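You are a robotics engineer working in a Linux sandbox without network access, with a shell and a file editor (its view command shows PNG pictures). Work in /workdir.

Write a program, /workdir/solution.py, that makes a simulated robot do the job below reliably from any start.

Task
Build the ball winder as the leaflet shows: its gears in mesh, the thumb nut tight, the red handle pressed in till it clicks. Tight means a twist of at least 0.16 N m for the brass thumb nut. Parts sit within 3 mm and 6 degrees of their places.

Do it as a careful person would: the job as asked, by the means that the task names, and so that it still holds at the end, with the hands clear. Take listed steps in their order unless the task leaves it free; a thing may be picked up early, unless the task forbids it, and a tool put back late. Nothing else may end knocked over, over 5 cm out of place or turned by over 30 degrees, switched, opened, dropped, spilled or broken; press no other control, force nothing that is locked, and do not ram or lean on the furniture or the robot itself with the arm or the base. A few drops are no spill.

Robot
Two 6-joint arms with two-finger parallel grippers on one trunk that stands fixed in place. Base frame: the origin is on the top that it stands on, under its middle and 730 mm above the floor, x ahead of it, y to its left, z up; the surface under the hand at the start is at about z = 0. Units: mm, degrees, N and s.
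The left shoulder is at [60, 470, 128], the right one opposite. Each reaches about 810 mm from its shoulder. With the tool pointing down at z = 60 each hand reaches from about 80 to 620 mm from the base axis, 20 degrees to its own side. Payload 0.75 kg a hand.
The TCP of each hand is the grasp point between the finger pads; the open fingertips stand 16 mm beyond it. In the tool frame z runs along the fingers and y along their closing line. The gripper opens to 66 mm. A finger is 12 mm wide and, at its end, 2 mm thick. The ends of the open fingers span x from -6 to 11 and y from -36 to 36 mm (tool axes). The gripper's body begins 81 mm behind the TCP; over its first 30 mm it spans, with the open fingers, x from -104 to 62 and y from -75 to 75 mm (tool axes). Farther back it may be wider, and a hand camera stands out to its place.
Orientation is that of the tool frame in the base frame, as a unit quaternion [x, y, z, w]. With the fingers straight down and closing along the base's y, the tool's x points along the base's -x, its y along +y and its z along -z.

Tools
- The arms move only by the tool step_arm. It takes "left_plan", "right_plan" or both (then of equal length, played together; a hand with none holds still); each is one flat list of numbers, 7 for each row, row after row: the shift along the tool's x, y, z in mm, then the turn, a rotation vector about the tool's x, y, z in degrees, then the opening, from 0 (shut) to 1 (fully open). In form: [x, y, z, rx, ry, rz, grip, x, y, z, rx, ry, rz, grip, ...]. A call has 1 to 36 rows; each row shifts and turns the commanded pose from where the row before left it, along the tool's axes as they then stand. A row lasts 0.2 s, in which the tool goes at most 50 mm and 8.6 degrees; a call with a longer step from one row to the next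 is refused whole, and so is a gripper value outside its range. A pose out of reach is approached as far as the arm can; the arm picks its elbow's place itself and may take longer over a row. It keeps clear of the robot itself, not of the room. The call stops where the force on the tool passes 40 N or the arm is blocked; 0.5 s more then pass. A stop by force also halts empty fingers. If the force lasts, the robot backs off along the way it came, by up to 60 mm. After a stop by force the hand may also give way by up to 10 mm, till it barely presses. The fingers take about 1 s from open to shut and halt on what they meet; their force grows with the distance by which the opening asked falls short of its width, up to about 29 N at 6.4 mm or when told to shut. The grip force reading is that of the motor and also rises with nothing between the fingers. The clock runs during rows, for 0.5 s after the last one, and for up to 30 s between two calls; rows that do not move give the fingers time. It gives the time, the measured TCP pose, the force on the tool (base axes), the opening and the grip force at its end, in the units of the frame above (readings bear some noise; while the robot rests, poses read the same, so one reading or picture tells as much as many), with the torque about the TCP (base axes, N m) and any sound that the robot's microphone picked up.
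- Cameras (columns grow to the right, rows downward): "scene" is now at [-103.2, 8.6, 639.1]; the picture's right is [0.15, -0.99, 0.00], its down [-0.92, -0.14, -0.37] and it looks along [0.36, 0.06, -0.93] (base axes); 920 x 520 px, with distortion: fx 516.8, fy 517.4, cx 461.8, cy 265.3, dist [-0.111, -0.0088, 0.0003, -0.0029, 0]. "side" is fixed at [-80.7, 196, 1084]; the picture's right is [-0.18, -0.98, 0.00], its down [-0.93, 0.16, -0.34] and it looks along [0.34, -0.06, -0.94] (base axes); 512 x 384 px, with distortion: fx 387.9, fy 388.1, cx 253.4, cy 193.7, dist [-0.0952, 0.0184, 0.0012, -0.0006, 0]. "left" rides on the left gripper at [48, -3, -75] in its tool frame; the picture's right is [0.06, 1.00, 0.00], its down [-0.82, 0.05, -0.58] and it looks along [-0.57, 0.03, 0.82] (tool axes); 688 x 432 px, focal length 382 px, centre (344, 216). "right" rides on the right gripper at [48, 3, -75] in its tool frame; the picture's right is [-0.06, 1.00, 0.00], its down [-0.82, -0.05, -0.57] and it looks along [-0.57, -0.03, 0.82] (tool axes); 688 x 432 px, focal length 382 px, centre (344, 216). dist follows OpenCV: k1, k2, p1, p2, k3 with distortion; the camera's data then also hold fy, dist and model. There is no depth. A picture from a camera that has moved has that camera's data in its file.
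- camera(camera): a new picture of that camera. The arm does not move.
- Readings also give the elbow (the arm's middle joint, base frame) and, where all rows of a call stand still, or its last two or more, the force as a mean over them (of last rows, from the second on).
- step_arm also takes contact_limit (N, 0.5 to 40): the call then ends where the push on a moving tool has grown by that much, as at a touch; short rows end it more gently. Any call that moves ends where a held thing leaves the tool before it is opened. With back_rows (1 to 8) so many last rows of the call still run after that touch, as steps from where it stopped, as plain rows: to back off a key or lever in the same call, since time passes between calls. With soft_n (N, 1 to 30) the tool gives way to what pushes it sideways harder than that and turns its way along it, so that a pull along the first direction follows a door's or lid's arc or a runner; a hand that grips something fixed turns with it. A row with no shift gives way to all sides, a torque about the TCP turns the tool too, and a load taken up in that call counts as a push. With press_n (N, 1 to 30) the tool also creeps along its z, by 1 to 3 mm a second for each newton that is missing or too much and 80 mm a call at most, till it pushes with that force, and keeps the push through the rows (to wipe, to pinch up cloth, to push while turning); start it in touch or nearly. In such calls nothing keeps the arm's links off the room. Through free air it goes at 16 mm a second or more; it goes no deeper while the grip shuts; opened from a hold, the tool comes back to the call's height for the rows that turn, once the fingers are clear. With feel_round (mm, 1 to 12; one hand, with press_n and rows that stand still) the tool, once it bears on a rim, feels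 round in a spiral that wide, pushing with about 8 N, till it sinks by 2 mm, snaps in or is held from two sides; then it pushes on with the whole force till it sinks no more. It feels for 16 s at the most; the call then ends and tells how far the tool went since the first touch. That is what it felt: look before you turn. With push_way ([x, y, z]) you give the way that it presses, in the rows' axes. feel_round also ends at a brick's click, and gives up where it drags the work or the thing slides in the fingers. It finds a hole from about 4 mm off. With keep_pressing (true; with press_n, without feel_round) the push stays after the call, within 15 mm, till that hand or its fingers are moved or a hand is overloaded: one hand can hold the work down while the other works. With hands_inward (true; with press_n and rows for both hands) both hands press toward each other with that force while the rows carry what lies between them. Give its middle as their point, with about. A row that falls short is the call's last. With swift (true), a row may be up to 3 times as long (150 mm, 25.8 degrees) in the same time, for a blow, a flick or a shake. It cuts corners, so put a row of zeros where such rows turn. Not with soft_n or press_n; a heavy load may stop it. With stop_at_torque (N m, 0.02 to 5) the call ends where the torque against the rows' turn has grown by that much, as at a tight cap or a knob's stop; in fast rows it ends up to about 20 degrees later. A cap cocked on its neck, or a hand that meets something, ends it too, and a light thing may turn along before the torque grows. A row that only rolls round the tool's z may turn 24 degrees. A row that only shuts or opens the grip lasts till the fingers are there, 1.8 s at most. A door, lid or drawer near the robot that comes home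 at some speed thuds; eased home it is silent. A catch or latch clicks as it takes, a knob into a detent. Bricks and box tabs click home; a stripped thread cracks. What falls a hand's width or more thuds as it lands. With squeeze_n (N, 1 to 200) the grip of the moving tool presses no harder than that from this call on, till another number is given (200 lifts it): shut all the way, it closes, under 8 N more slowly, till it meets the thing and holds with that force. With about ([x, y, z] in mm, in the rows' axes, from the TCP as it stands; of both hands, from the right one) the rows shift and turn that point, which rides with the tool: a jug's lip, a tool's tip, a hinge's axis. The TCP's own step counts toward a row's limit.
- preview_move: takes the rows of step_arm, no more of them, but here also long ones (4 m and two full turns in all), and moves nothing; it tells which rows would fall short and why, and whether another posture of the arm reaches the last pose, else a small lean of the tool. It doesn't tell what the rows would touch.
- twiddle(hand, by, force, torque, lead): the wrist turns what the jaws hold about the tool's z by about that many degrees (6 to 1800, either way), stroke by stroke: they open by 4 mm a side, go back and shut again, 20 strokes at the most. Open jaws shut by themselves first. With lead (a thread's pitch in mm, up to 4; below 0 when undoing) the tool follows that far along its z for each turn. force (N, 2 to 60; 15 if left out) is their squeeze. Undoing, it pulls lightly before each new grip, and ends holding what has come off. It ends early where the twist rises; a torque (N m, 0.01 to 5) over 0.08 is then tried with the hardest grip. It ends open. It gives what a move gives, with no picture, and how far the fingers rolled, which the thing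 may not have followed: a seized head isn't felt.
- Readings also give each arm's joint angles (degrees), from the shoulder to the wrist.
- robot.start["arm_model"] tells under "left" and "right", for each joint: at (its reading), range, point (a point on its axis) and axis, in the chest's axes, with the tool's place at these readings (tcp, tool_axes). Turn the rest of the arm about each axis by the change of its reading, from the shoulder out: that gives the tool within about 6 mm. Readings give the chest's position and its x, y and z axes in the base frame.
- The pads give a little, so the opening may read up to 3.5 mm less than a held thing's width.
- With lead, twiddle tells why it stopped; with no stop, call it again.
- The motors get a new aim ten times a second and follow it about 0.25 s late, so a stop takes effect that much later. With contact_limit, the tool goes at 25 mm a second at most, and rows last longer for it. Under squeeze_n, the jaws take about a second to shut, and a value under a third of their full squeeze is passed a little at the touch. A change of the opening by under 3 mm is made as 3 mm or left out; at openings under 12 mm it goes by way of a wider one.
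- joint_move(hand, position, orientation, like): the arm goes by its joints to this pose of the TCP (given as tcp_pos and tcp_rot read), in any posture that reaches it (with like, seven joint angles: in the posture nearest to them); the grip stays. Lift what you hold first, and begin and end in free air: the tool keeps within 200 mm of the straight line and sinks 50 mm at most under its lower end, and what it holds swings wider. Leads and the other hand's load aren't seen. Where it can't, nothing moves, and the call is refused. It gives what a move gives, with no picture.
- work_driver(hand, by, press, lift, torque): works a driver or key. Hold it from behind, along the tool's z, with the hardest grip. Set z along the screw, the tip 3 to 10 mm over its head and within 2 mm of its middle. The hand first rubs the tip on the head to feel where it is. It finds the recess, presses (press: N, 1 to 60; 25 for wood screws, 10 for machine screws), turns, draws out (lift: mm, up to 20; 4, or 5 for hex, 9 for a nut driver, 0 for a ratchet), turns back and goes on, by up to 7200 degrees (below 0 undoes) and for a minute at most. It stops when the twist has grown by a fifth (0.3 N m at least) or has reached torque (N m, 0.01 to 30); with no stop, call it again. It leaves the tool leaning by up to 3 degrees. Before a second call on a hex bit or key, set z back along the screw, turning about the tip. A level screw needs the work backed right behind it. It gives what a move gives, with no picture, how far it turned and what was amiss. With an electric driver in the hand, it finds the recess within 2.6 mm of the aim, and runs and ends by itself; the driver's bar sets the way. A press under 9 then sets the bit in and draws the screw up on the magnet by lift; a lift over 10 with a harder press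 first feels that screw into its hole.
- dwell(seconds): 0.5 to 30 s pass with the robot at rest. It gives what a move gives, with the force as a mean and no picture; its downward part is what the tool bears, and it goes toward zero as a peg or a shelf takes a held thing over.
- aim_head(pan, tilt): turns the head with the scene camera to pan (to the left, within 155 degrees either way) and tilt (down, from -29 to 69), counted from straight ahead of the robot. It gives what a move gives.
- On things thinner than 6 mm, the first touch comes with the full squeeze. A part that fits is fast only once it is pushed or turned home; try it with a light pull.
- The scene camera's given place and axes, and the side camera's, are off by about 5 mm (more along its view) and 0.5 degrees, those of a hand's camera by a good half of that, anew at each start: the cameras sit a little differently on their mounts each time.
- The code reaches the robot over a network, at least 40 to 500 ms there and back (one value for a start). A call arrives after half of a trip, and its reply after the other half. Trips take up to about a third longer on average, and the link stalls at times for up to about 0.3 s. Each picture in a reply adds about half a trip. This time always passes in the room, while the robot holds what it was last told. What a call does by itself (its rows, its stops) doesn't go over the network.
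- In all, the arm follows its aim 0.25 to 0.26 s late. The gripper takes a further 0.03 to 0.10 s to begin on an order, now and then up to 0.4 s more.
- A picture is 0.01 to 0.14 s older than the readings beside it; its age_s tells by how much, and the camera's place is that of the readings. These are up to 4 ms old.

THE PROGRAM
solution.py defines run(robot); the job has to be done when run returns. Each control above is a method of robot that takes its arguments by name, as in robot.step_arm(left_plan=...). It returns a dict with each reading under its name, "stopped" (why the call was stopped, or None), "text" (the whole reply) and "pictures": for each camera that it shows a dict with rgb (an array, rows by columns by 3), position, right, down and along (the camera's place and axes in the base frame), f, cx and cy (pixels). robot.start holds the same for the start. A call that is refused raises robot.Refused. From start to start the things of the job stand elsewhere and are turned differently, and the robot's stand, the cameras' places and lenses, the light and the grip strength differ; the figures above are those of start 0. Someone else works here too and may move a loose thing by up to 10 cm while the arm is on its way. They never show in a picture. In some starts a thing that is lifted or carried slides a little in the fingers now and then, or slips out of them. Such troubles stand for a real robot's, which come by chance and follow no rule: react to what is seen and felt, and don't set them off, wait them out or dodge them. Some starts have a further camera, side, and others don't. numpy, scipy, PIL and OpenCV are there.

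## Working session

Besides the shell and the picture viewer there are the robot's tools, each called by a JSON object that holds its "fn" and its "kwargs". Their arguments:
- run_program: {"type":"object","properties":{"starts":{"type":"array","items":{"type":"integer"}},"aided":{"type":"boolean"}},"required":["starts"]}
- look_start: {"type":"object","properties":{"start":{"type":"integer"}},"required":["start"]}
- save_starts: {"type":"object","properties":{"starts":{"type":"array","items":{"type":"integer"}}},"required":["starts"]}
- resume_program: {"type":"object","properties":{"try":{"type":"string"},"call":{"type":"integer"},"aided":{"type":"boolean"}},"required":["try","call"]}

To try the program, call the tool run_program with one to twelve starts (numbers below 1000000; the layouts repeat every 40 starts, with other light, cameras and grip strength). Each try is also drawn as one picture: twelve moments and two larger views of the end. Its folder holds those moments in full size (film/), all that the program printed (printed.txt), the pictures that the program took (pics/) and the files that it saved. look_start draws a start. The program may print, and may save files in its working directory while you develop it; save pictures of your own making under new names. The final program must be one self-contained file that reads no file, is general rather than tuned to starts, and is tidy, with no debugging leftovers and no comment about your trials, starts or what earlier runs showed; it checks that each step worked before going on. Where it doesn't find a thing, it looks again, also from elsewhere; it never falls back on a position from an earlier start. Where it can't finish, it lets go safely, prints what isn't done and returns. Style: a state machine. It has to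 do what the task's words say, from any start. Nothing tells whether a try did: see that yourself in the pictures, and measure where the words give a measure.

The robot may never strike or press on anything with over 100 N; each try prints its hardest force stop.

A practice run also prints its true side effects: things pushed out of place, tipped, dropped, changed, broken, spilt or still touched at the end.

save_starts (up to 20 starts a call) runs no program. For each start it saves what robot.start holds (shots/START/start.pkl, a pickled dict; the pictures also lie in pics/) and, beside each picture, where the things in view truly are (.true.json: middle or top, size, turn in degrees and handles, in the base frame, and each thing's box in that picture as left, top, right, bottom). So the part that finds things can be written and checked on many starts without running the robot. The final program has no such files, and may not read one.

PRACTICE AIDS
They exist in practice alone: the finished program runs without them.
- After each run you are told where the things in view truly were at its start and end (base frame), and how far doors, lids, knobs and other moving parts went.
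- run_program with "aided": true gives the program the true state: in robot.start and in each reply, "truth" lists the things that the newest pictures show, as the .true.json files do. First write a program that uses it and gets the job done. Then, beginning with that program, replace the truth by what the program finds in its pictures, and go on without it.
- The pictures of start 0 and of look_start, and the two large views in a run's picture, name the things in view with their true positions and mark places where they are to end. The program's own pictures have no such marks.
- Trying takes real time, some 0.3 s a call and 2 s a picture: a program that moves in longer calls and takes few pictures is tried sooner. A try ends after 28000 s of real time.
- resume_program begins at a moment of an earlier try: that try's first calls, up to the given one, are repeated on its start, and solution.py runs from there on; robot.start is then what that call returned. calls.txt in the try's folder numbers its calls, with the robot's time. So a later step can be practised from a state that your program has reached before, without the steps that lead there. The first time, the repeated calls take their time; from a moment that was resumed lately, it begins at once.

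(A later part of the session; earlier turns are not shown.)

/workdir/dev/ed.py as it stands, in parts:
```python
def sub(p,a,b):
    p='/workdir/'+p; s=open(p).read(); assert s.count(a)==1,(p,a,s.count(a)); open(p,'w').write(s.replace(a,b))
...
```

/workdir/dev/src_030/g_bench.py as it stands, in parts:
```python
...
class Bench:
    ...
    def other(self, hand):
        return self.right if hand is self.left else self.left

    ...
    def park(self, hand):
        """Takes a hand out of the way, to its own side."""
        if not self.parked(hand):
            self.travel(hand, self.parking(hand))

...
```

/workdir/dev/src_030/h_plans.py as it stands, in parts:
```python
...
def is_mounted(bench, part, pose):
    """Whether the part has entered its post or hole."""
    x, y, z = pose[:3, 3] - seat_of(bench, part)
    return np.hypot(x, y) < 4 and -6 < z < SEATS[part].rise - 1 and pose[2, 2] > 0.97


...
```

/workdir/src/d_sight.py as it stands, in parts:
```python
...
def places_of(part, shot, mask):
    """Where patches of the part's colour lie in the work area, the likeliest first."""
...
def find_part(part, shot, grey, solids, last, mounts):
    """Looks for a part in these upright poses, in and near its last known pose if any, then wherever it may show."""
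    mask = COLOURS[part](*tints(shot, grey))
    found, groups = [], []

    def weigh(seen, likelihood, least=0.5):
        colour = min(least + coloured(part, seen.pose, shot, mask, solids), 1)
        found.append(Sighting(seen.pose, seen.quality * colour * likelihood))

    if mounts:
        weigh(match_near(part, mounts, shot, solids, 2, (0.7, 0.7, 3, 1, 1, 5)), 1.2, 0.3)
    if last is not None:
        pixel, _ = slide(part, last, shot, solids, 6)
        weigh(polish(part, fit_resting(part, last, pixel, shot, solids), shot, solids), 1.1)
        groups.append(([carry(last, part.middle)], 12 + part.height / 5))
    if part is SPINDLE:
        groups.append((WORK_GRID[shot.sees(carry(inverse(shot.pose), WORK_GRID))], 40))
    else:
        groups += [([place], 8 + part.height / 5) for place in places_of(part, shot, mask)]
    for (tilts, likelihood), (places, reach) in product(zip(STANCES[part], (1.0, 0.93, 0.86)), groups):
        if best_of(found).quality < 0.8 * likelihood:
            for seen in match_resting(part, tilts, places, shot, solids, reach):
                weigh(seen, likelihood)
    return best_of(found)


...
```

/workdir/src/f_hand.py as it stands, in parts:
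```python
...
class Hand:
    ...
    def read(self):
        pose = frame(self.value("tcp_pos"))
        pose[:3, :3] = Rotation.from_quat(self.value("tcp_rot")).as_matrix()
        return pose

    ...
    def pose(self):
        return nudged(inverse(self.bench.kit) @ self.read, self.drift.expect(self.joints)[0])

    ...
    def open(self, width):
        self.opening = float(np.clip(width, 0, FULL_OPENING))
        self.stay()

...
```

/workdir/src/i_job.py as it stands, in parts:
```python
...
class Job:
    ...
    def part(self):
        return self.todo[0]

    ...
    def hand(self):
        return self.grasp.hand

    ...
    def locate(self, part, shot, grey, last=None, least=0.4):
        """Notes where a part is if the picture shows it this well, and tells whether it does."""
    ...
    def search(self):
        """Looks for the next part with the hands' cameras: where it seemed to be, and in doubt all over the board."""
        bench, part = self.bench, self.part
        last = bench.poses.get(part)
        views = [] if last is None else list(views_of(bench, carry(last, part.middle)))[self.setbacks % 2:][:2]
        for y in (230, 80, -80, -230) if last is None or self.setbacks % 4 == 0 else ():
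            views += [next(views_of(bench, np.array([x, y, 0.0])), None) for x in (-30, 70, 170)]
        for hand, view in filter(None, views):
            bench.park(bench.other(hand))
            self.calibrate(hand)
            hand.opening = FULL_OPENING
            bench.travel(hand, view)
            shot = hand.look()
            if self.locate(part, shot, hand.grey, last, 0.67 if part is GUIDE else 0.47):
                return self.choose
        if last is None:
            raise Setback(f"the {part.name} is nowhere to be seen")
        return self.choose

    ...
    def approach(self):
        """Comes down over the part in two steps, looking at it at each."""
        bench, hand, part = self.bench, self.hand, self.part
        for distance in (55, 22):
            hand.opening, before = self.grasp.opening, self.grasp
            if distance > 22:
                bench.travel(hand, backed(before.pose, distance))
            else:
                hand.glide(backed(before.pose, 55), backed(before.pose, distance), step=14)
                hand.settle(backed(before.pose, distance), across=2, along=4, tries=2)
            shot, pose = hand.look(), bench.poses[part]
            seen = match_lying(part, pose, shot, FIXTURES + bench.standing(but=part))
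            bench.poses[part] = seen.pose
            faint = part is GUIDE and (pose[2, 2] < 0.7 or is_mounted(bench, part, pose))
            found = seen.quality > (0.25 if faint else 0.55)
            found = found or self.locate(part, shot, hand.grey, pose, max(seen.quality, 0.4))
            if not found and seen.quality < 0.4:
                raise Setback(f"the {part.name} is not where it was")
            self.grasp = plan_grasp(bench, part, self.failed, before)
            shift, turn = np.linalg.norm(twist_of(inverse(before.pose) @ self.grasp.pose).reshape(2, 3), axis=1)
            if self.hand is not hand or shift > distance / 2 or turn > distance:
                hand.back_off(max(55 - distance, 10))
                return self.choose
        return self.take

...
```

View /workdir/view/a.png

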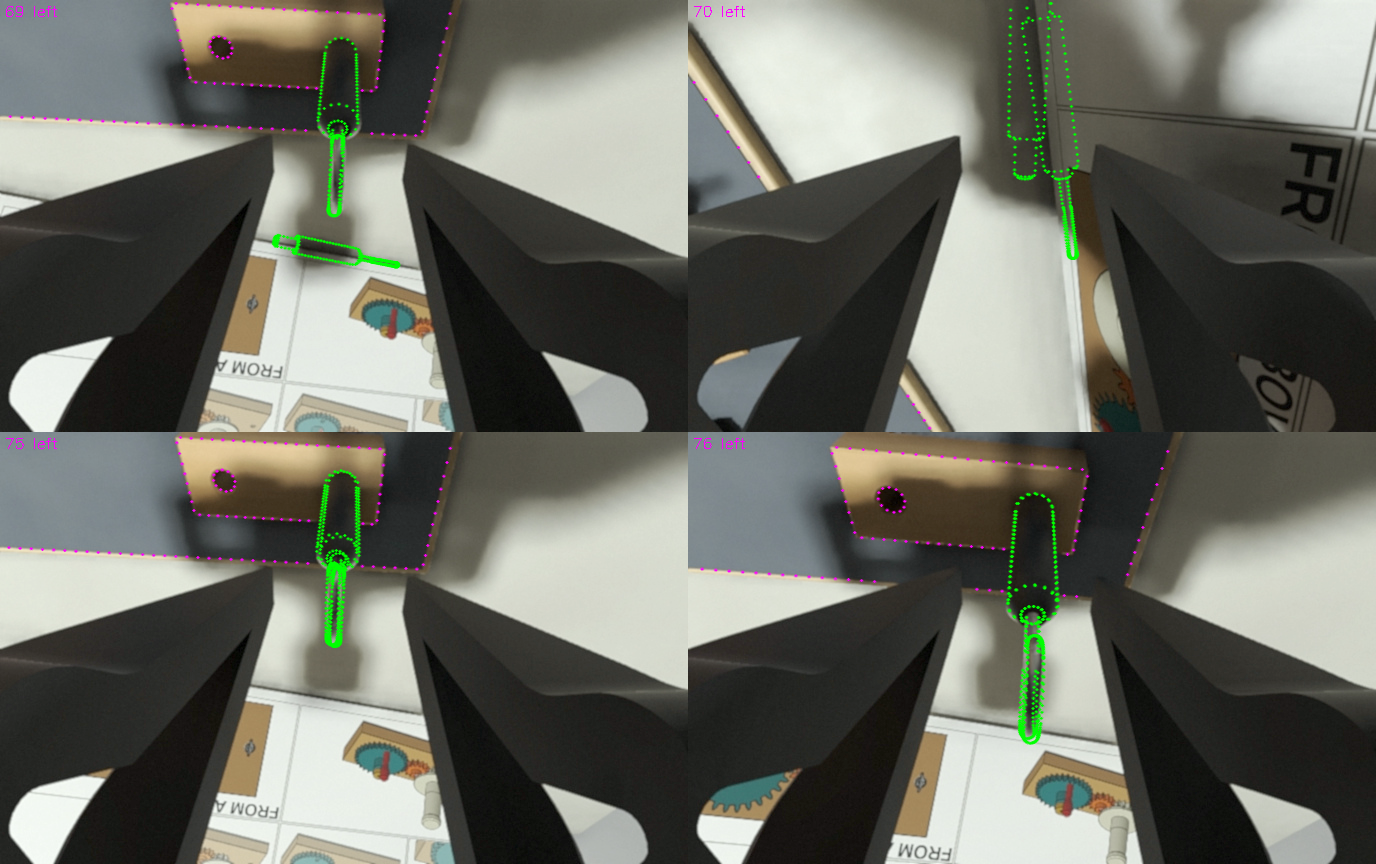

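```bash
cd /workdir && cat src/g_bench.py src/h_plans.py
```

```text
# ---------------------------------------------------------------- the bench

class Bench:
    """The robot's link, and what is known about the things round it."""

    def __init__(self, robot):
        self.robot, self.reading = robot, robot.start
        self.kit, self.board, self.placed = np.eye(4), np.eye(4), False
        self.poses, self.heard = {}, ""
        self.left, self.right = self.hands = [Hand(self, "left"), Hand(self, "right")]

    def call(self, name, **arguments):
        try:
            self.reading = getattr(self.robot, name)(**arguments)
        except self.robot.Refused as refusal:
            raise Setback(f"{name} was refused: {refusal}") from refusal
        self.heard += str(self.reading.get("heard", ""))
        return self.reading

    def picture(self, camera):
        return self.robot.camera(camera=camera)["pictures"][camera]

    def other(self, hand):
        return self.right if hand is self.left else self.left

    def standing(self, but=None):
        """The solids of the parts that lie or sit somewhere."""
        return [solid for part, pose in self.poses.items() if part is not but for solid in placed(pose, part.solids)]

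    def loads(self):
        return [solid for hand in self.hands if hand.load for solid in placed(hand.pose @ hand.held, hand.load.solids)]

    def beside(self, hand):
        """The solids of the other hand."""
        other = self.other(hand)
        return placed(other.pose, hand_solids(other.width))

    def obstacles(self, but=None):
        """All that a hand must keep clear of, the ground aside."""
        body = [drum(58, 0, 60), drum(38, 0, 700, -5, 0)]
        for hand in self.hands:
            x, y = hand.chain.points[0, :2]
            body += [drum(105, 0, 22, x, y), drum(72, 0, 190, x, y)]
        return [BASE, HOLDER] + POSTS + placed(inverse(self.kit), body) + self.standing(but)

    def travel(self, hand, target):
        """Takes a hand up, across and down to a pose, no higher than the way needs."""
        start, end = hand.pose, hand.joints_for(target)
        if end is None:
            raise Setback(f"the {hand.side} arm cannot reach there")
        points = np.vstack(hand_points(hand.width))
        if hand.load:
            points = np.vstack([points, carry(hand.held, hand.load.hull)])
        way, first = [], hand.joints
        for share in np.linspace(0, 1, 25):
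            pose = inverse(self.kit) @ hand.chain.forward(first + share * (end - first))[0]
            pose[:3, 3] = start[:3, 3] + share * (target[:3, 3] - start[:3, 3])
            way.append(pose)
        solids, level, room = self.obstacles() + self.beside(hand) + [BOARD, TABLE], None, -np.inf
        for height in np.arange(min(start[2, 3], target[2, 3]), 330, 12.0):
            if room > 16 or hand.joints_for(raised(target, height)) is None:
                break
            gap = gaps(solids, np.vstack([carry(raised(pose, height), points) for pose in way])).min()
            if gap > room + 1:
                level, room = height, gap
        up, over = raised(start, level), raised(target, level)
        climbs = level > start[2, 3] + 3 and hand.joints_for(up) is not None
        hand.catch_up()
        stopped = hand.glide(*[up] * int(climbs), over) or hand.glide(over, target)
        if stopped:
            raise Setback(f"the {hand.side} arm was stopped: {stopped}")

    def parking(self, hand):
        shoulder = hand.chain.points[0]
        return inverse(self.kit) @ hand_pose(shoulder * (1, 0.96, 0) + (160, 0, 240), 0)

    def parked(self, hand):
        return np.linalg.norm(hand.pose[:3, 3] - self.parking(hand)[:3, 3]) < 40

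    def park(self, hand):
        """Takes a hand out of the way, to its own side."""
        if not self.parked(hand):
            self.travel(hand, self.parking(hand))

    def follow(self, slid):
        """Moves the kit's frame along with the base, which has slid on the board."""
        self.kit, self.board = self.kit @ slid, inverse(slid) @ self.board

    def overview(self, pan, tilt):
        """A picture from the head with its true pose, or None; it also shows where the base now stands."""
        if np.abs(np.subtract(self.reading["head pan, tilt"], (pan, tilt))).max() > 2:
            self.call("aim_head", pan=pan, tilt=tilt)
        shot = Shot(self.picture("scene"))
        solids = self.standing() + self.loads() + self.beside(self.left) + self.beside(self.right)
        shot.pose = inverse(self.kit) @ shot.pose
        slid, camera, support = fit_slide(shot, self.board, solids)
        if support < 0.5:
            return None
        self.follow(slid)
        shot.pose = inverse(slid) @ camera
        if np.linalg.norm(twist_of(slid)) > 3:
            for hand in self.hands:
                hand.drift.forget()
        return shot
# ---------------------------------------------------------------- planning grasps and seats

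# The fingers close on a part at height z of its axis, which then lies at (x, 0, depth) in the tool's frame.
# The hand leans on a peg so that its camera sees the peg's foot.
Hold = namedtuple("Hold", "z x depth width lean", defaults=[0])
TOP_HOLDS = {GEAR: Hold(19, 2, 11, 22), SPINDLE: Hold(108, 2, 0, 40), WHEEL: Hold(23, 2, 8, 28),
             NUT: Hold(9, 0, 11, 26.6), HANDLE: Hold(60, 2, 5, 18.3, -12), GUIDE: Hold(56, 2, 6, 13, -12)}
SIDE_HOLDS = {GEAR: [Hold(6, 3, 12.5, 54)], NUT: [Hold(8, 3, 13, 26.6)], WHEEL: [],
              SPINDLE: [Hold(62, 2, 3, 36), Hold(6, 3, 11.5, 37)],
              HANDLE: [Hold(25, 3, 11.5, 12), Hold(18, 3, 11.5, 12.4), Hold(33, 3, 11.5, 11.7), Hold(59, 3, 9, 18.3)],
              GUIDE: [Hold(30, 3, 11.5, 13), Hold(50, 3, 11.5, 13)]}
SIDE_LEANS = np.array([0, 12, -12, 25, -25, 36, -36, 44, -44])
CLEAR_OPENING, NARROW_OPENING = 20.0, 11.0
# How much wider than a part the fingers come down, how far off its middle, and the cost of that.
STRADDLES = ((CLEAR_OPENING, 0, 0), (NARROW_OPENING, 0, 4.5), (NARROW_OPENING, 3, 10), (NARROW_OPENING, -3, 10))
# The cost of setting a part down on the way, to take it anew.
RELAY = 40.0

# Where a part's foot ends, and how far above that it first meets its post or hole.
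Seat = namedtuple("Seat", "place rise")
SEATS = {GEAR: Seat((0, GEAR_Y, WASHER_TOP), 21.3), SPINDLE: Seat((0, SPINDLE_Y, WASHER_TOP), 51.3),
         WHEEL: Seat((0, WHEEL_Y, WASHER_TOP), 43.8), NUT: Seat((0, WHEEL_Y, 70.2), 11.8),
         HANDLE: Seat((-CRANK_RADIUS, WHEEL_Y, WASHER_TOP + 1.6), 10.5), GUIDE: Seat((0, GUIDE_Y, 21.0), 16.0)}
GUIDE_STAND = frame((105, 245, 11))

Grasp = namedtuple("Grasp", "hand pose hold opening")


def grasp_pose(pose, hold, spin, lean):
    """The tool on a part: lean turns it about its closing line, from along the part's axis."""
    return (pose @ frame(hold.z * UP, (0, 0, spin)) @ frame(turn=(0, hold.lean + lean, 0))
            @ FINGERS_DOWN @ frame((-hold.x, 0, -hold.depth)))


def tilt_of(tool):
    return angle_between(tool[:3, 2], -UP)


def crowding(poses, width, solids):
    """A cost for each pose of the tool that grows as it comes near the solids, the ground or the backdrop."""
    fingers, body = hand_points(width)

    def least(points, things):
        return gaps(things, np.vstack([carry(pose, points) for pose in poses])).reshape(len(poses), -1).min(1)

    def short(gap, wanted):
        return np.maximum(wanted - gap, 0)

    nearest = least(fingers, solids)
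    return (short(nearest, 6) ** 2 + 20 * short(nearest, 1.5) ** 2 + 8 * short(least(fingers, [BOARD, TABLE]), 1.5) ** 2
            + short(least(body, solids + [BOARD, TABLE]), 20) ** 2 / 8
            + short(least(np.vstack([fingers, body]), [BACKDROP]), 10) / 2)


def strain(hand, poses):
    """A cost for reaching all these poses; infinite if one is out of reach."""
    cost = 0.0
    for pose in poses:
        joints = hand.chain.posture(hand.bench.kit @ pose)
        if joints is None:
            return np.inf
        stretch = max(70 - joints[2], 0) / 4 + max(50 - joints[2], 0) ** 2 / 8
        cost = max(cost, stretch + max(abs(joints[5]) - 120, 0) / 8 + (joints[5] / 90) ** 2)
    return cost


def cheapest(options, extra):
    """The option of least cost and that cost, of (cost, option) pairs; extra(option) adds to each."""
    best, least = None, np.inf
    for cost, option in sorted(options, key=lambda pair: pair[0]):
        if cost >= least:
            break
        cost += extra(option)
        if cost < least:
            best, least = option, cost
    return best, least


def seat_of(bench, part):
    """The place of a part's foot in the finished winder."""
    if part is HANDLE:
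        return carry(bench.poses[WHEEL], (CRANK_RADIUS, 0, 0)) * (1, 1, 0) + SEATS[part].place[2] * UP
    return np.array(SEATS[part].place, float)


def mounts_of(bench, part):
    """The upright poses in which a part may stand on its post or in its hole."""
    if part is HANDLE and WHEEL not in bench.poses:
        return []
    return [shifted(stance, seat_of(bench, part) + height * UP)
            for height in np.arange(0, SEATS[part].rise - 2, 6) for stance in stances(part, [0])]


def is_mounted(bench, part, pose):
    """Whether the part has entered its post or hole."""
    x, y, z = pose[:3, 3] - seat_of(bench, part)
    return np.hypot(x, y) < 4 and -6 < z < SEATS[part].rise - 1 and pose[2, 2] > 0.97


def plan_seat(bench, hand, part, held, step=20):
    """The pose in which a part held like this is best seated, and its cost."""
    seats = [frame(seat_of(bench, part), (0, 0, spin)) for spin in range(0, 360, 180 if part is GUIDE else step)]
    tools = [seat @ inverse(held) for seat in seats]
    solids = [solid for solid in bench.obstacles(but=part) if gaps([solid], seats[0][None, :3, 3] + UP)[0] > 0]
    costs = crowding(tools, TOP_HOLDS[part].width + CLEAR_OPENING, solids) + tilt_of(tools[0]) ** 2 / 40
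    # The camera finds more of the kit's edges when it looks away from the robot.
    costs += [1 + tool[0, 0] for tool in tools]
    if part is GUIDE:
        costs[1] += 15

    def reaching(seat):
        tool = seat @ inverse(held)
        upright = [grasp_pose(seat, TOP_HOLDS[part], bearing(-tool[:3, 0]) - bearing(seat[:3, 0]), 0)] * (part is NUT)
        return strain(hand, [tool, shifted(tool, (SEATS[part].rise + 25) * UP)] + upright)

    return cheapest(zip(costs, seats), reaching)


def seat_costs(bench, part):
    """For each hand, the cost of seating a part that it holds from the top."""
    held = inverse(grasp_pose(np.eye(4), TOP_HOLDS[part], 0, 0))
    return {hand: plan_seat(bench, hand, part, held, 45)[1] for hand in bench.hands}


def grasp_options(part, pose):
    """Tool poses that close across the part's axis and point about down, each with its hold and lean."""
    up = pose[2, :3]
    level = bearing(up) if up[2] < 0.9995 else 0.0
    for spin in (0, 180) if part is GUIDE and up[2] > 0.9 else level + np.arange(0, 360, 15):
        plumb = bearing((up[2], up @ heading(spin)))
        leans = [(TOP_HOLDS[part], 0.0)]
        leans += [(hold, lean) for hold in SIDE_HOLDS[part] for lean in wrap(plumb + SIDE_LEANS)
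                  if 50 < abs(lean) < (180 if hold.z < 10 else 125)]
        if 10 < abs(plumb) < 60:
            leans += [(TOP_HOLDS[part], share * plumb) for share in (0.35, 0.7, 1)]
        for hold, lean in leans:
            tool = grasp_pose(pose, hold, spin, lean)
            if tilt_of(tool) < 45:
                yield tool, hold, lean


def apart(a, b):
    """How unlike two poses are, a degree counting as a millimetre."""
    return np.linalg.norm(twist_of(inverse(a) @ b))


def plan_grasp(bench, part, failed, before=None):
    """The best way to take a part with its seat in mind, unlike the failed grasps and like the one before."""
    pose, solids, seating = bench.poses[part], bench.obstacles(but=part), seat_costs(bench, part)
    options = []
    for middle, hold, lean in grasp_options(part, pose):
        for room, side, cost in STRADDLES:
            tool, opening = middle @ frame((0, side, 0)), min(hold.width + room, FULL_OPENING)
            cost += crowding([tool, backed(tool, 25)], opening, solids).max() + tilt_of(tool) ** 2 / 60
            if hold is TOP_HOLDS[part]:
                cost += abs(lean) / 4
            else:
                cost += SIDE_HOLDS[part].index(hold) + 2 * max(abs(lean) - 125, 0)
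            cost += sum(max(16 - apart(grasp.pose, tool), 0) for grasp in failed)
            for hand in bench.hands:
                change = 0 if before is None else apart(before.pose, tool) / 4 + 20 * (hand is not before.hand)
                options.append((cost + change, Grasp(hand, tool, hold, opening)))

    def onward(grasp):
        cost, held = strain(grasp.hand, [grasp.pose, backed(grasp.pose, 50)]), inverse(grasp.pose) @ pose
        if cost == np.inf:
            return cost
        if grasp.hold is not TOP_HOLDS[part]:
            return cost + min(seating[bench.other(grasp.hand)] + takeovers(part, held)[0][0], RELAY)
        plain = part is not GUIDE and held[2, 2] < -0.999
        return cost + min(seating[grasp.hand] if plain else plan_seat(bench, grasp.hand, part, held, 45)[1], RELAY)

    grasp, cost = cheapest(options, onward)
    if cost > 200:
        raise Setback(f"there is no way to grasp the {part.name}")
    return grasp


def takeovers(part, held):
    """The other hand's grasps from the top on a part held like this, in the part's frame; the cheapest first."""
    hold = TOP_HOLDS[part]
    spins = (0, 180) if part is GUIDE else bearing(held[1, :2]) + np.arange(0, 360, 45)
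    tools = [grasp_pose(np.eye(4), hold, spin, 0) for spin in spins]
    between = hold.z - carry(inverse(held), (3, 0, 11))[2] if part.height > 50 else -np.inf
    gap = [min(between + 2, *(hand_gap(held @ backed(tool, back), 40) for back in (0, 25, 50))) for tool in tools]
    return sorted(((max(26 - least, 0) ** 2 / 4, tool) for least, tool in zip(gap, tools)), key=lambda pair: pair[0])


def plan_meeting(bench, giver):
    """Where in the air the giver should hold its part, and the other hand's grasp on it from the top; or None."""
    part, taker = giver.load, bench.other(giver)
    hold, solids, options = TOP_HOLDS[part], bench.obstacles(), []
    place = carry(inverse(bench.kit), (215, 0, 0)) + (0, -15, 165 + part.radius)
    grasps = [(cost, tool) for cost, tool in takeovers(part, giver.held) if cost < 30]
    ways = 90 * taker.sense + np.array([0, 25, -25, 50, -50])
    for way, tilt, spin in product(ways, (45, 30, 60), range(0, 360, 20)):
        pose = frame(place, way * UP) @ frame(turn=(0, tilt, 0)) @ frame(-hold.z / 2 * UP, spin * UP)
        offer = pose @ inverse(giver.held)
        if tilt_of(offer) < 70:
            leaning = (tilt_of(offer) ** 2 + tilt ** 2) / 200
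            options += [(cost + leaning, (offer, pose @ tool)) for cost, tool in grasps]

    def reaching(pair):
        offer, tool = pair
        return (crowding(pair, 40, solids).sum() + strain(giver, [offer, backed(offer, 60)])
                + strain(taker, [tool, backed(tool, 70)]))

    meeting, _ = cheapest(options, reaching)
    return meeting and (meeting[0], Grasp(taker, meeting[1], hold, hold.width + CLEAR_OPENING + 6))


def plan_rest(bench, hand):
    """The tool's pose that sets its load down on a free place of the mat, turned towards standing or lying."""
    part, solids, options = hand.load, bench.obstacles(), []
    plumb = hand_pose((0, 0, 0), 0)
    axis = (plumb @ hand.held)[:3, 2]
    needed = turn_of(swing(axis, UP if axis[2] > 0.5 or part.height < 50 else axis * (1, 1, 0)))
    middle = carry(inverse(bench.kit), (0, 0, 0))[1]
    for tilt in np.unique(np.minimum((20, 30, 37, 45), np.linalg.norm(needed))):
        tool = frame(turn=tilt * unit(needed)) @ plumb
        for x, y, yaw in product((95, 110, 125), range(-200, 201, 25), range(0, 360, 45)):
            pose = frame(turn=yaw * UP) @ tool @ hand.held
            pose = part.resting(shifted(pose, (x, middle + y, 0) - carry(pose, part.middle)))
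            hull = carry(pose, part.hull)
            room = min(gaps(solids, hull).min(), gaps([TABLE], hull).min() + 200 * (np.ptp(ground(hull)) == 0))
            options.append((max(30 - room, 0) ** 2 / 8 + abs(y) / 5 - 2 * tilt, pose @ inverse(hand.held)))

    def reaching(tool):
        return crowding([tool], hand.width + CLEAR_OPENING, solids)[0] + strain(hand, [tool, backed(tool, 50)])

    tool, _ = cheapest(options, reaching)
    if tool is None:
        raise Setback(f"there is no place to set the {part.name} down")
    return tool


def views_of(bench, place):
    """Hands and poses from which their cameras see a place from near by; the nearer hand first."""
    points, solids = np.vstack(hand_points(FULL_OPENING)), bench.obstacles()
    for hand in sorted(bench.hands, key=lambda hand: np.linalg.norm(hand.shoulder - place)):
        for turn in (0, 70, -70):
            yaw = bearing(place - hand.shoulder) + turn
            views = [hand_pose(place * (1, 1, 0) + level * UP - 0.45 * (level - place[2] - 32) * heading(yaw), yaw)
                     for level in (130, 165, 200)]
            clear = [view for view in views if gaps(solids + [BACKDROP], carry(view, points)).min() > 22]
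            yield from [(hand, view) for view in clear if hand.joints_for(view) is not None][:1]


def roll_range(bench, hand):
    """The least and the most that the tool can be rolled, within the wrist's range and clear of things."""
    solids = [solid for solid in bench.obstacles() if gaps([solid], carry(hand.pose, [20 * UP]))[0] > 15]
    ends = []
    for sense in (-1, 1):
        angles = sense * np.arange(0, 330, 10)
        costs = crowding([hand.pose @ frame(turn=angle * UP) for angle in angles], hand.width + 12, solids)
        free = ((np.abs(hand.rolled + angles) < 160) & (costs < max(6, costs[0] + 3)))[1:]
        ends.append(hand.rolled + angles[np.argmin(np.r_[free, False])])
    return ends
```

```bash
cd /workdir && cat src/f_hand.py; cat dev/ed.py; for d in runs/032_start*; do echo $d $(grep -h " mount" $d/trace.txt | tr '\n' ' ') $(grep -h "match_lyi yarn" $d/trace.txt | awk '{print $4}' | tr '\n' ' ') $(grep -h " loop" $d/trace.txt | tr '\n' ' '); done
```

```text
# ---------------------------------------------------------------- the hands

class Setback(Exception):
    """A step did not work; the message says how."""


class Drift:
    """Learns, as a Gaussian process over the joint angles, how the tool lies off its reading."""

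    STEADY = np.diag(np.square([0.7] * 6 + [3, 3, 3, 3, 3, 3.5] + [8, 8, 2, 0.3, 0.3, 0.8]))
    SMOOTH = np.diag(np.square([0.1, 0.2, 0.25, 0.3, 0.3, 0.4]))
    LOCAL = np.diag(np.square([0.4, 0.4, 0.5, 0.2, 0.2, 0.2]))
    SINGLE = np.diag(np.square([0.2, 0.2, 0.3, 0.08, 0.08, 0.08]))

    def __init__(self, chain):
        self.chain, self.sites, self.evidence, self.pull = chain, [], [], []
        self.mix, self.weights = np.zeros((0, 0)), np.zeros(0)

    def site(self, joints):
        pose, jacobian = self.chain.forward(joints)
        back, outer = pose[:3, :3].T, np.zeros((6, 6))
        outer[:3, :3] = outer[3:, 3:] = back
        outer[:3, 3:] = np.radians(back @ np.cross(np.eye(3), pose[:3, 3]).T)
        return joints, np.hstack([jacobian, np.eye(6), outer])

    def kernel(self, left, right):
        (qa, a), (qb, b) = (map(np.array, zip(*sites)) for sites in (left, right))
        apart = np.sum(((qa[:, None] - qb) * (1, 1, 1, 1, 1, 0.5)) ** 2, 2)[:, None, :, None]
        steady = np.einsum("iak,jbk->iajb", a @ self.STEADY, b)
        smooth = np.einsum("iak,jbk->iajb", a[..., :6] @ self.SMOOTH, b[..., :6])
        total = steady + smooth * np.exp(-apart / 2400) + self.LOCAL[:, None] * np.exp(-apart / 200)
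        return total.reshape(6 * len(left), -1)

    def expect(self, joints):
        """The tool's twist off its reading at these joint angles, and its covariance."""
        here = [self.site(joints)]
        covariance = self.kernel(here, here) + self.SINGLE
        if not self.sites:
            return np.zeros(6), covariance
        link = self.kernel(here, self.sites)
        return link @ self.weights, covariance - link @ self.mix @ link.T

    def learn(self, joints, fit):
        """Takes in a fit that was made round the expected twist."""
        twist, covariance = self.expect(joints)
        self.pull.append(fit.evidence @ (twist + fit.x) + np.linalg.solve(covariance, fit.x))
        self.evidence.append(fit.evidence)
        self.sites.append(self.site(joints))
        self.forget(keep=50)

    def forget(self, keep=0):
        """Keeps the first three fits and so many of the latest."""
        for notes in (self.pull, self.evidence, self.sites):
            del notes[3:max(len(notes) - keep, 0)]
        if self.sites:
            evidence = block_diag(*self.evidence)
            kernel = self.kernel(self.sites, self.sites) + np.kron(np.eye(len(self.sites)), self.SINGLE)
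            gain = np.linalg.inv(np.eye(len(kernel)) + evidence @ kernel)
            self.mix, self.weights = gain @ evidence, gain @ np.concatenate(self.pull)


class Hand:
    """One arm with its gripper and camera. Its poses are true poses in the kit's frame."""

    def __init__(self, bench, side):
        self.bench, self.side, self.sense = bench, side, 1 if side == "left" else -1
        self.chain = Chain(bench.reading["arm_model"][side], bench.reading)
        self.drift, self.clockwise = Drift(self.chain), np.sign(self.chain.forward(self.joints)[1][5, 5])
        self.mount = inverse(self.read) @ Shot(bench.picture(side)).pose
        self.aim, self.slack = self.joints, np.zeros(6)
        self.opening, self.grey = FULL_OPENING, np.full(3, 4.6)
        self.load = self.held = None

    def value(self, name):
        return self.bench.reading[f"{self.side}_{name}"]

    @property
    def read(self):
        pose = frame(self.value("tcp_pos"))
        pose[:3, :3] = Rotation.from_quat(self.value("tcp_rot")).as_matrix()
        return pose

    @property
    def joints(self):
        angles = np.array(self.value("joint angles"))[self.chain.used]
        exact = self.chain.solve(self.read, angles)
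        return angles if exact is None else exact

    @property
    def pose(self):
        return nudged(inverse(self.bench.kit) @ self.read, self.drift.expect(self.joints)[0])

    @property
    def width(self):
        return self.value("grip_width")

    @property
    def rolled(self):
        """The wrist's last angle, clockwise as the tool looks."""
        return self.joints[5] * self.clockwise

    @property
    def shoulder(self):
        return carry(inverse(self.bench.kit), self.chain.points[0])

    @property
    def holds(self):
        return self.load is not None and self.width > 5

    def joints_for(self, target):
        """The joint readings at which the tool truly is at a pose, or None."""
        joints = self.chain.posture(self.bench.kit @ target)
        if joints is None:
            return None
        twist = self.drift.expect(joints)[0]
        return self.chain.solve(self.bench.kit @ target @ inverse(frame(twist[:3], twist[3:])), joints)

    # -- moving

    def play(self, rows, **options):
        """Runs rows of six numbers at the present opening; tells why they stopped, if they did."""
        for first in range(0, len(rows), 36):
            plan = [float(v) for row in rows[first:first + 36] for v in (*row, self.opening / FULL_OPENING)]
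            stopped = self.bench.call("step_arm", **{f"{self.side}_plan": plan}, **options)["stopped"]
            if stopped:
                self.aim, self.slack = self.joints, np.zeros(6)
                return stopped
        return None

    def stay(self, rows=(), **options):
        """Runs rows that leave the arm's aim alone, and notes how far the fingers' work pulls it through its slack."""
        before = self.joints
        stopped = self.play([*rows] + [np.zeros(6)] * 2, **options)
        if not stopped:
            self.slack = self.slack - np.r_[(self.joints - before)[:5], 0]
        return stopped

    def roll(self, angle, step, **options):
        """Turns the tool about its own axis, clockwise as it looks."""
        count = int(abs(angle) / step) + 1
        self.aim = self.aim + np.eye(6)[5] * angle * self.clockwise
        return self.stay([np.eye(6)[5] * angle / count] * count, **options)

    def push(self, force, rows, **options):
        """Presses along the tool, which leaves every joint's slack taken up that way."""
        self.play([np.zeros(6)] * rows, press_n=force, **options)
        self.aim = self.joints
        way = np.linalg.solve(self.chain.forward(self.aim)[1], np.eye(6)[2])
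        self.slack = self.play_at(self.read) * np.clip(20 * way, -1, 1)

    def catch_up(self):
        """In free air: takes the aim back to the arm, if that could not follow it."""
        if np.linalg.norm((self.chain.forward(self.aim - self.slack)[0] - self.read)[:3, 3]) > 15:
            self.aim = self.joints + self.slack

    def play_at(self, pose):
        """How far each joint trails its aim through friction, which grows with the reach."""
        reach = np.linalg.norm((carry(pose, (0, 0, -100)) - self.chain.points[0])[:2])
        return np.array([0.08, 0.2 + 0.0019 * reach, 0.38, 0.08, 0.15, 0.08])

    def rows_to(self, targets, step):
        """Rows along straight lines through the targets that also take up the joints' slack."""
        rows, joints, forward = [], self.joints, lambda angles: self.chain.forward(angles)[0]
        for target in targets:
            start, end = joints, self.joints_for(target)
            if end is None:
                raise Setback(f"the {self.side} arm cannot reach there")
            first, last = forward(start), forward(end)
            length = np.linalg.norm(last[:3, 3] - first[:3, 3])
            turn = max(np.abs(end - start).max(), np.linalg.norm(turn_of(inverse(first) @ last)))
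            count = int(max(length / step, turn / 4.5)) + 1
            for share in np.arange(1, count + 1) / count:
                share -= 0.4 * np.sin(2 * np.pi * share) / (2 * np.pi)
                pose = forward(start + share * (end - start))
                pose[:3, 3] = first[:3, 3] + share * (last[:3, 3] - first[:3, 3])
                reached = self.chain.solve(pose, joints)
                if reached is None:
                    raise Setback(f"the {self.side} arm finds no way there")
                slack = np.clip(self.slack + 10 * (reached - joints), -self.play_at(pose), self.play_at(pose))
                aim = self.aim + reached - joints + slack - self.slack
                rows += split_row(inverse(forward(self.aim)) @ forward(aim))
                self.aim, self.slack, joints = aim, slack, reached
        return rows

    def glide(self, *targets, step=28.0, **options):
        aim, slack = self.aim, self.slack
        try:
            rows = self.rows_to(targets, step)
        except Setback:
            self.aim, self.slack = aim, slack
            raise
        return self.play(rows + [np.zeros(6)], **options)

    def settle(self, target, across, along, tries=5):
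        """Corrects the tool until it is this near its target, across and along its axis; held up, it goes no deeper."""
        before = np.inf
        for _ in range(tries):
            x, y, z, *turn = twist_of(inverse(target) @ self.pose)
            if z < 0 and abs(z - before) < 0.3:
                target, z = backed(target, -z), 0.0
            if np.hypot(x, y) < across and abs(z) < along and np.linalg.norm(turn) < 1.0:
                return
            if self.glide(target, step=10):
                return
            before = z

    def back_off(self, distance):
        """Draws the tool back along its axis, as far as the arm can."""
        try:
            self.glide(backed(self.pose, distance), step=14)
        except Setback:
            self.play([np.eye(6)[2] * -distance / 4] * 4)
            self.aim, self.slack = self.joints, np.zeros(6)

    def open(self, width):
        self.opening = float(np.clip(width, 0, FULL_OPENING))
        self.stay()

    def release(self, room):
        """Eases the grip, so that the part is not flicked, then opens this much wider than it."""
        width = self.width
        shares = np.clip(width + np.array([-2, -2, 1, 1, 4, 4, room, room]), 0, FULL_OPENING) / FULL_OPENING
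        self.opening = float(shares[-1] * FULL_OPENING)
        plan = [v for share in shares for v in [0.0] * 6 + [float(share)]]
        self.bench.call("step_arm", **{f"{self.side}_plan": plan})

    # -- seeing

    def find_mount(self):
        """Fits the camera's seat on the gripper to the edges of the fingers, half open and open."""
        pairs, found = [], []
        for opening in (30, FULL_OPENING):
            self.open(opening)
            pairs.append((Shot(self.bench.picture(self.side)), finger_outline(self.width)))
        for shift in product((-5, 0, 5), (-5, 0, 5), range(-15, 16, 6)):
            guess = self.mount @ frame(shift)
            views = [(shot, lambda x: inverse(nudged(guess, x)), lambda _, edges=edges: edges) for shot, edges in pairs]
            fit = fit_outlines(views, np.diag([2, 2, 3, 0.3, 0.3, 0.3]) ** 2, (12, 8, 5, 3, 2), 20)
            found.append(Sighting(nudged(guess, fit.x), fit.support))
        return best_of(found)

    def look(self):
        """A picture with its true pose, found from the kit's edges where these show."""
        shot, joints = Shot(self.bench.picture(self.side)), self.joints
        shot.blocked = finger_cover(shot, self.mount, self.width)
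        tool, covariance = self.pose, self.drift.expect(joints)[1]
        doubt = np.sqrt(np.diag(covariance))
        search = int(min(6 * np.hypot(doubt[:2].max(), 3 * doubt[3:5].max()), 70))
        solids = self.bench.loads() + self.bench.standing() + self.bench.beside(self)
        fit = fit_kit(shot, lambda x: nudged(tool, x) @ self.mount, covariance, self.bench.board, solids,
                      *(((20, 12, 8, 5, 3, 2), search) if search > 12 else ((6, 4, 3, 2), 0)))
        shot.anchored = fit.support > 0.6 and fit.count > 25
        if shot.anchored:
            self.drift.learn(joints, fit)
        shot.pose = self.pose @ self.mount
        grey = mat_grey(shot, FIXTURES + solids)
        self.grey = self.grey if grey is None else grey
        return shot


def split_row(step):
    """A step as one row, or as several where it is too long for one."""
    twist = twist_of(step)
    count = int(max(np.linalg.norm(twist[:3]) / 48, np.linalg.norm(twist[3:]) / 8.3)) + 1
    turn = frame(turn=-twist[3:] / count)[:3, :3]
    return [np.r_[np.linalg.matrix_power(turn, k) @ twist[:3], twist[3:]] / count for k in range(count)]
def sub(p,a,b):
    p='/workdir/'+p; s=open(p).read(); assert s.count(a)==1,(p,a,s.count(a)); open(p,'w').write(s.replace(a,b))
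def between(p,a,b,new):
    p='/workdir/'+p; s=open(p).read(); assert s.count(a)==1,(p,a,s.count(a)); i=s.index(a); j=s.index(b,i+1) if b else len(s); open(p,'w').write(s[:i]+new+s[j:])
runs/032_start120 mount right q0.96 [ 1.5 -0. 0.8 -0.2 -0.4 0.2] mount left q0.79 [ 6.4 -3.1 5.2 0.2 0.1 -0.2] q0.76 q0.67 loop yarn guide q1.00 [ -0.3 119.9 22.3] tilt 0.3 yaw -0.9
runs/032_start136 mount left q0.79 [-0.5 0.2 -9.5 -0.1 0.4 0.3] mount right q0.93 [ 3.1 -0.4 0.9 0. -0.2 0.2] q0.77 q0.77 loop yarn guide q1.00 [ 0.1 119.7 22.1] tilt 0.2 yaw 0.3
runs/032_start144 mount left q0.81 [ 1.9 -1. -7.1 0.1 -0.2 -0.1] mount right q0.96 [ 4.9 -1. 2.4 -0. -0.2 -0.3] q0.71 q0.73 q0.64 q0.64 loop yarn guide q1.00 [ -0.2 119.9 22.3] tilt 0.2 yaw 21.3 loop yarn guide q1.00 [ -0.5 119.2 22.4] tilt 0.4 yaw 0.6
runs/032_start145 mount right q0.90 [ 0.9 0.7 0.5 0.2 -0.3 -0. ] mount left q0.77 [ 0.3 -3.5 0.5 0. 0. -0.1] q0.78 q0.73 loop yarn guide q1.00 [ -1.4 120.1 22.6] tilt 0.5 yaw 0.8
runs/032_start146 mount left q0.76 [ 2.1 -2.2 4.7 0. 0.2 -0.2] mount right q0.94 [-0.7 3. 0.2 0.3 -0.2 -0.1] q0.42 q0.07 q0.14 q0.45 q0.46 loop yarn guide q1.00 [ -1. 120.9 22.2] tilt 0.4 yaw -0.6
runs/032_start147 mount left q0.84 [-0.5 -1.1 7.2 0.2 0.3 -0.3] mount right q0.95 [ 0.8 -3.8 -1.3 0.3 -0.4 -0.1] q0.66 q0.72 q0.45 q0.49 loop yarn guide q1.00 [ -0.9 120.3 22.6] tilt 0.6 yaw 15.1 loop yarn guide q1.00 [ -0.1 119.1 22.4] tilt 0.6 yaw -1.6
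runs/032_start148 mount left q0.86 [-1. 1.7 -0.5 -0.2 0.3 0. ] mount right q0.91 [-1.4 1. 3.8 0.1 -0.4 0.3] q0.77 q0.73 loop yarn guide q1.00 [ 0.2 119.6 22.5] tilt 0.5 yaw -0.1
runs/032_start149 mount left q0.83 [ 1.4 -0.7 -2.9 0.2 -0. -0.1] mount right q0.98 [ 0.4 0. -0.2 -0.1 -0.4 0.1] q0.73 q0.72 loop yarn guide q1.00 [ -1.1 120.2 22.1] tilt 0.3 yaw 1.1
runs/032_start150 mount right q0.95 [-0.1 -3. 2.7 0.2 -0. 0.1] mount left q0.83 [ 3.2 0.9 5. 0.2 0.3 -0.3] q0.66 q0.78 q0.62 q0.63 q0.55 q0.61 loop yarn guide q1.00 [ -0.1 121.5 21. ] tilt 0.8 yaw -73.8 loop yarn guide q1.00 [ -1.2 119.7 21.8] tilt 0.7 yaw -3.8 loop yarn guide q1.00 [ -0.6 120.1 21.9] tilt 0.4 yaw -0.8
runs/032_start151 mount left q0.86 [ 0. -3. -2.9 0.3 0.2 -0.1] mount right q0.91 [ 0.4 -0.9 1.5 -0. -0.4 -0.1] q0.73 q0.75 loop yarn guide q1.00 [ -0.8 120.1 21.9] tilt 0.3 yaw -1.5
runs/032_start152 mount left q0.84 [ 0.5 -1.8 -1.8 0.1 0. -0.4] mount right q0.95 [ 0.5 0.1 2. -0.1 -0.1 -0.1] q0.66 q0.73 loop yarn guide q1.00 [ -0.6 120.3 22.1] tilt 0.4 yaw 1.5
runs/032_start153 mount left q0.84 [ 0.9 -0.1 -2.3 0.1 0.2 -0.1] mount right q0.95 [-1.7 -2.2 -1.4 0.2 -0.1 -0.1] q0.77 q0.73 loop yarn guide q1.00 [ 0.4 119.1 22.3] tilt 0.7 yaw 0.6
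```

```bash
cd /workdir && cp -r src dev/src_032 && python3 - <<'P'
exec(open('dev/ed.py').read())
sub('src/i_job.py','''            faint = part is GUIDE and (pose[2, 2] < 0.7 or is_mounted(bench, part, pose))
            found = seen.quality > (0.25 if faint else 0.55)
''','''            found = seen.quality > (0.25 if part is GUIDE else 0.55)
''')
sub('src/i_job.py','''        for hand, view in filter(None, views):
            bench.park(bench.other(hand))''','''        for count, (hand, view) in enumerate(filter(None, views)):
            bench.park(bench.other(hand))''')
sub('src/i_job.py','''            if self.locate(part, shot, hand.grey, last, 0.67 if part is GUIDE else 0.47):''',
'''            if self.locate(part, shot, hand.grey, last if count < 2 else None, 0.67 if part is GUIDE else 0.47):''')
sub('src/d_sight.py','''    else:
        groups += [([place], 8 + part.height / 5) for place in places_of(part, shot, mask)]
''','''    elif part is not GUIDE or last is None:  # Shadows look much like the dark guide.
        groups += [([place], 8 + part.height / 5) for place in places_of(part, shot, mask)]
''')
P
for r in 120 150 153 144; do echo "#### $r"; dev/tr.sh 032_start$r "" 170 | grep -n -B14 -A10 "SETBACK" | grep -v glide | cut -c1-150 | head -70; done
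```

```text
#### 120
5- find_part spindle q0.72 [-20.3 257.5 8.5] tilt 0.1 yaw 0.1
6- find_part crank wheel q0.81 [5.4 -230.4 8.7] tilt 0.0 yaw -6.0
7- find_part thumb nut q0.90 [89.5 -89.1 9. ] tilt 0.0 yaw -0.0
8- find_part handle q0.92 [86.5 207.8 13.3] tilt 85.5 yaw -53.4
9- find_part yarn guide q0.93 [105.3 245. 10.8] tilt 0.3 yaw 0.5
10-== choose [7] t=10.2 real=22 small gear 
11- mount right q0.96 [1.5 -0. 0.8 -0.2 -0.4 0.2]
12- [16] pic 6 r d=5.2/4.7 at [3. -78.6 164.3] w 66.0
13- [19] pic 7 r d=1.4/1.5 at [0.9 -29.5 159.8] w 66.0
14- [22] pic 8 r d=0.8/0.4 at [20.4 -8.8 163.8] w 66.0
15-== approach [22] t=47.3 real=57 small gear right
16- [25] pic 9 r d=0.8/0.1 at [115.6 -168.4 95.6] w 42.0
17- match_lyi small gear q0.03 [118.1 -174.4 30.7] tilt 180.0 yaw -8.7
18- find_part small gear q0.01 [113.3 -177.5 9. ] tilt 0.0 yaw -0.1
19: SETBACK the small gear is not where it was
20-== recover [25] t=53.9 real=68 small gear right
21-== survey [27] t=58.3 real=70 small gear right
22- [30] pic 10 overview True [-0.2 0.1 -0. ]
23- find_part small gear q0.77 [123.3 -234.8 8.9] tilt 0.0 yaw 5.6
24- find_part spindle q0.71 [-20.3 257.5 8.5] tilt 0.0 yaw 0.1
25- find_part crank wheel q0.82 [5.4 -230.4 8.7] tilt 0.0 yaw -6.0
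26- find_part thumb nut q0.92 [89.4 -89.1 9. ] tilt 0.0 yaw -0.0
27- find_part handle q0.90 [86.1 207.6 14.1] tilt 85.3 yaw -53.2
28- find_part yarn guide q0.91 [105.3 245. 10.8] tilt 0.3 yaw 0.6
29-== search [30] t=63.5 real=101 small gear right
--
241- [239] roll 5 Tz 0.24 j6 -149.0 F [0.2, -10.3, -0.2]
242- [240] roll 5 Tz 0.32 j6 -144.0 F [-1.0, -10.0, 0.4]
243- [241] roll 5 Tz 0.3 j6 -139.0 F [1.6, -4.8, -0.5]
244- [242] roll 5 Tz 0.08 j6 -133.0 F [0.6, -10.9, -2.0]
245- [243] roll 5 Tz 0.28 j6 -128.0 F [0.8, -11.3, -2.0]
246- [244] roll 5 Tz 0.29 j6 -124.0 F [2.7, -2.7, 0.6]
247- [245] roll 5 Tz 0.23 j6 -118.0 F [2.8, -7.1, -0.4]
248- [246] roll 5 Tz -0.04 j6 -113.0 F [3.9, -9.8, 0.1]
249- [247] roll 5 Tz -0.01 j6 -107.0 F [5.1, 0.2, 2.9]
250- [248] roll 5 Tz 0.37 j6 -104.0 F [7.2, 0.0, 1.2]
251-== release [248] t=481.3 real=701 thumb nut right
252-== verify [250] t=486.0 real=707 thumb nut right
253- [251] pic 61 r LOOSE d=0.0/0.0 at [11.1 -74. 137.2] w 42.0
254- thumb nut q0.05 [8.5 -74.2 70.3] tilt 0.8 yaw -49.0
255: SETBACK the thumb nut is not in its seat
256-== recover [251] t=486.0 real=708 thumb nut right
257-== survey [253] t=489.6 real=711 thumb nut right
258- [257] pic 62 overview True [-1.1 -0.7 -0.3]
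259- find_part thumb nut q0.90 [1.6 -74.5 68. ] tilt 0.2 yaw 0.0
260- find_part handle q0.92 [86.8 209.4 12.9] tilt 85.5 yaw -53.1
261- find_part yarn guide q0.94 [104.9 246.3 10.6] tilt 0.4 yaw 0.4
262-== search [257] t=500.7 real=720 thumb nut right
263- [260] pic 63 r d=0.6/0.3 at [9.4 -79. 128.5] w 66.0
264- find_part thumb nut q0.55 [-12.1 -70.7 56.7] tilt 26.7 yaw 41.0
265-== choose [260] t=511.3 real=737 thumb nut right
#### 150
107-== choose [106] t=181.7 real=252 crank wheel left
108-== approach [106] t=181.7 real=253 crank wheel right
109- [109] pic 32 r d=1.5/0.4 at [-45.8 -214.1 92.9] w 48.1
110- match_lyi crank wheel q0.77 [-47. -216.3 8.5] tilt 0.1 yaw -5.8
111- [110] settle 0x [1. 0.2 -1.1] F [0.8, 0.8, 5.2]
112- [111] pic 33 r d=0.2/0.1 at [-47.2 -215. 62.8] w 48.1
113- match_lyi crank wheel q0.77 [-46.8 -216.8 9.1] tilt 0.2 yaw -5.6
114-== take [111] t=192.9 real=264 crank wheel right
115- [114] settle 1x [0.5 -0.1 1.3] F [0.1, 2.2, 6.3]
116- [117] pic 34 r d=0.2/0.0 at [-47.3 -216.4 65.6] w 27.1
117- crank wheel q0.67 [-47.5 -218. 36.1] tilt 0.5 yaw -5.9
118-== route [117] t=201.2 real=274 crank wheel right
119-== align [117] t=201.2 real=274 crank wheel right
120- [118 t=204.7] step_arm {} stopped in row 6 (right hand): the held thing left the tool
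121: SETBACK the right arm was stopped: stopped in row 6 (right hand): the held thing left the tool
122-== recover [118] t=204.7 real=277 crank wheel right
123-== survey [120] t=207.9 real=280 crank wheel right
124- [123] pic 35 overview True [-0.1 0. 0. ]
125- find_part crank wheel q0.80 [-47.6 -220.1 8.6] tilt 0.1 yaw -2.4
126- find_part thumb nut q0.84 [106.2 -191.2 9. ] tilt 0.0 yaw 0.0
127- find_part handle q0.82 [126.6 100.1 12.6] tilt 80.3 yaw 175.4
128- find_part yarn guide q0.94 [105.4 245. 11. ] tilt 0.4 yaw -0.1
129-== search [123] t=214.2 real=287 crank wheel right
130- [126] pic 36 r d=0.7/0.3 at [-18.3 -235.6 129.2] w 66.0
131- find_part crank wheel q0.79 [-47.9 -219.6 9.3] tilt 0.4 yaw -2.3
#### 153
230-== choose [224] t=457.6 real=793 handle right
231-== approach [224] t=457.6 real=801 handle left
232- [227] pic 58 l d=0.4/0.1 at [119.6 151.6 80.8] w 31.9
233- match_lyi handle q0.83 [111.9 138.7 14.5] tilt 82.3 yaw 155.2
234- [228] settle 0x [0.2 0.9 0.3] F [1.5, -1.7, 5.1]
235- [229] pic 59 l d=0.2/0.1 at [119. 152.2 50. ] w 31.9
236- match_lyi handle q0.75 [112.1 139.1 15.6] tilt 83.0 yaw 155.3
237-== take [229] t=476.0 real=823 handle left
238- [232] settle 1x [-0.2 -0.9 0.1] F [0.5, -1.1, 4.4]
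239- [235] pic 60 l d=0.1/0.0 at [117.6 152.5 57.5] w 11.2
240- handle q0.90 [111.7 139.9 45.5] tilt 85.3 yaw 154.8
241-== route [235] t=486.6 real=833 handle left
242-== hand_over [235] t=486.6 real=833 handle left
243- [236 t=492.2] step_arm {} stopped in row 16 (left hand): the held thing left the tool
244: SETBACK the left arm was stopped: stopped in row 16 (left hand): the held thing left the tool
245-== recover [236] t=492.2 real=839 handle left
246-== survey [238] t=495.1 real=841 handle left
247- [241] pic 61 overview True [-0.7 -0.5 -0.2]
248- find_part handle q0.82 [128.2 45.6 13.6] tilt 87.7 yaw 28.7
249- find_part yarn guide q0.97 [105.4 246. 10.7] tilt 0.6 yaw -0.9
250-== search [241] t=499.8 real=846 handle left
251- [244] pic 62 l d=0.6/0.1 at [71.8 68.8 130.1] w 65.7
252- find_part handle q0.82 [126.4 44.9 15.4] tilt 86.9 yaw 30.7
253-== choose [244] t=506.3 real=852 handle left
254-== approach [244] t=506.3 real=857 handle left
#### 144
```

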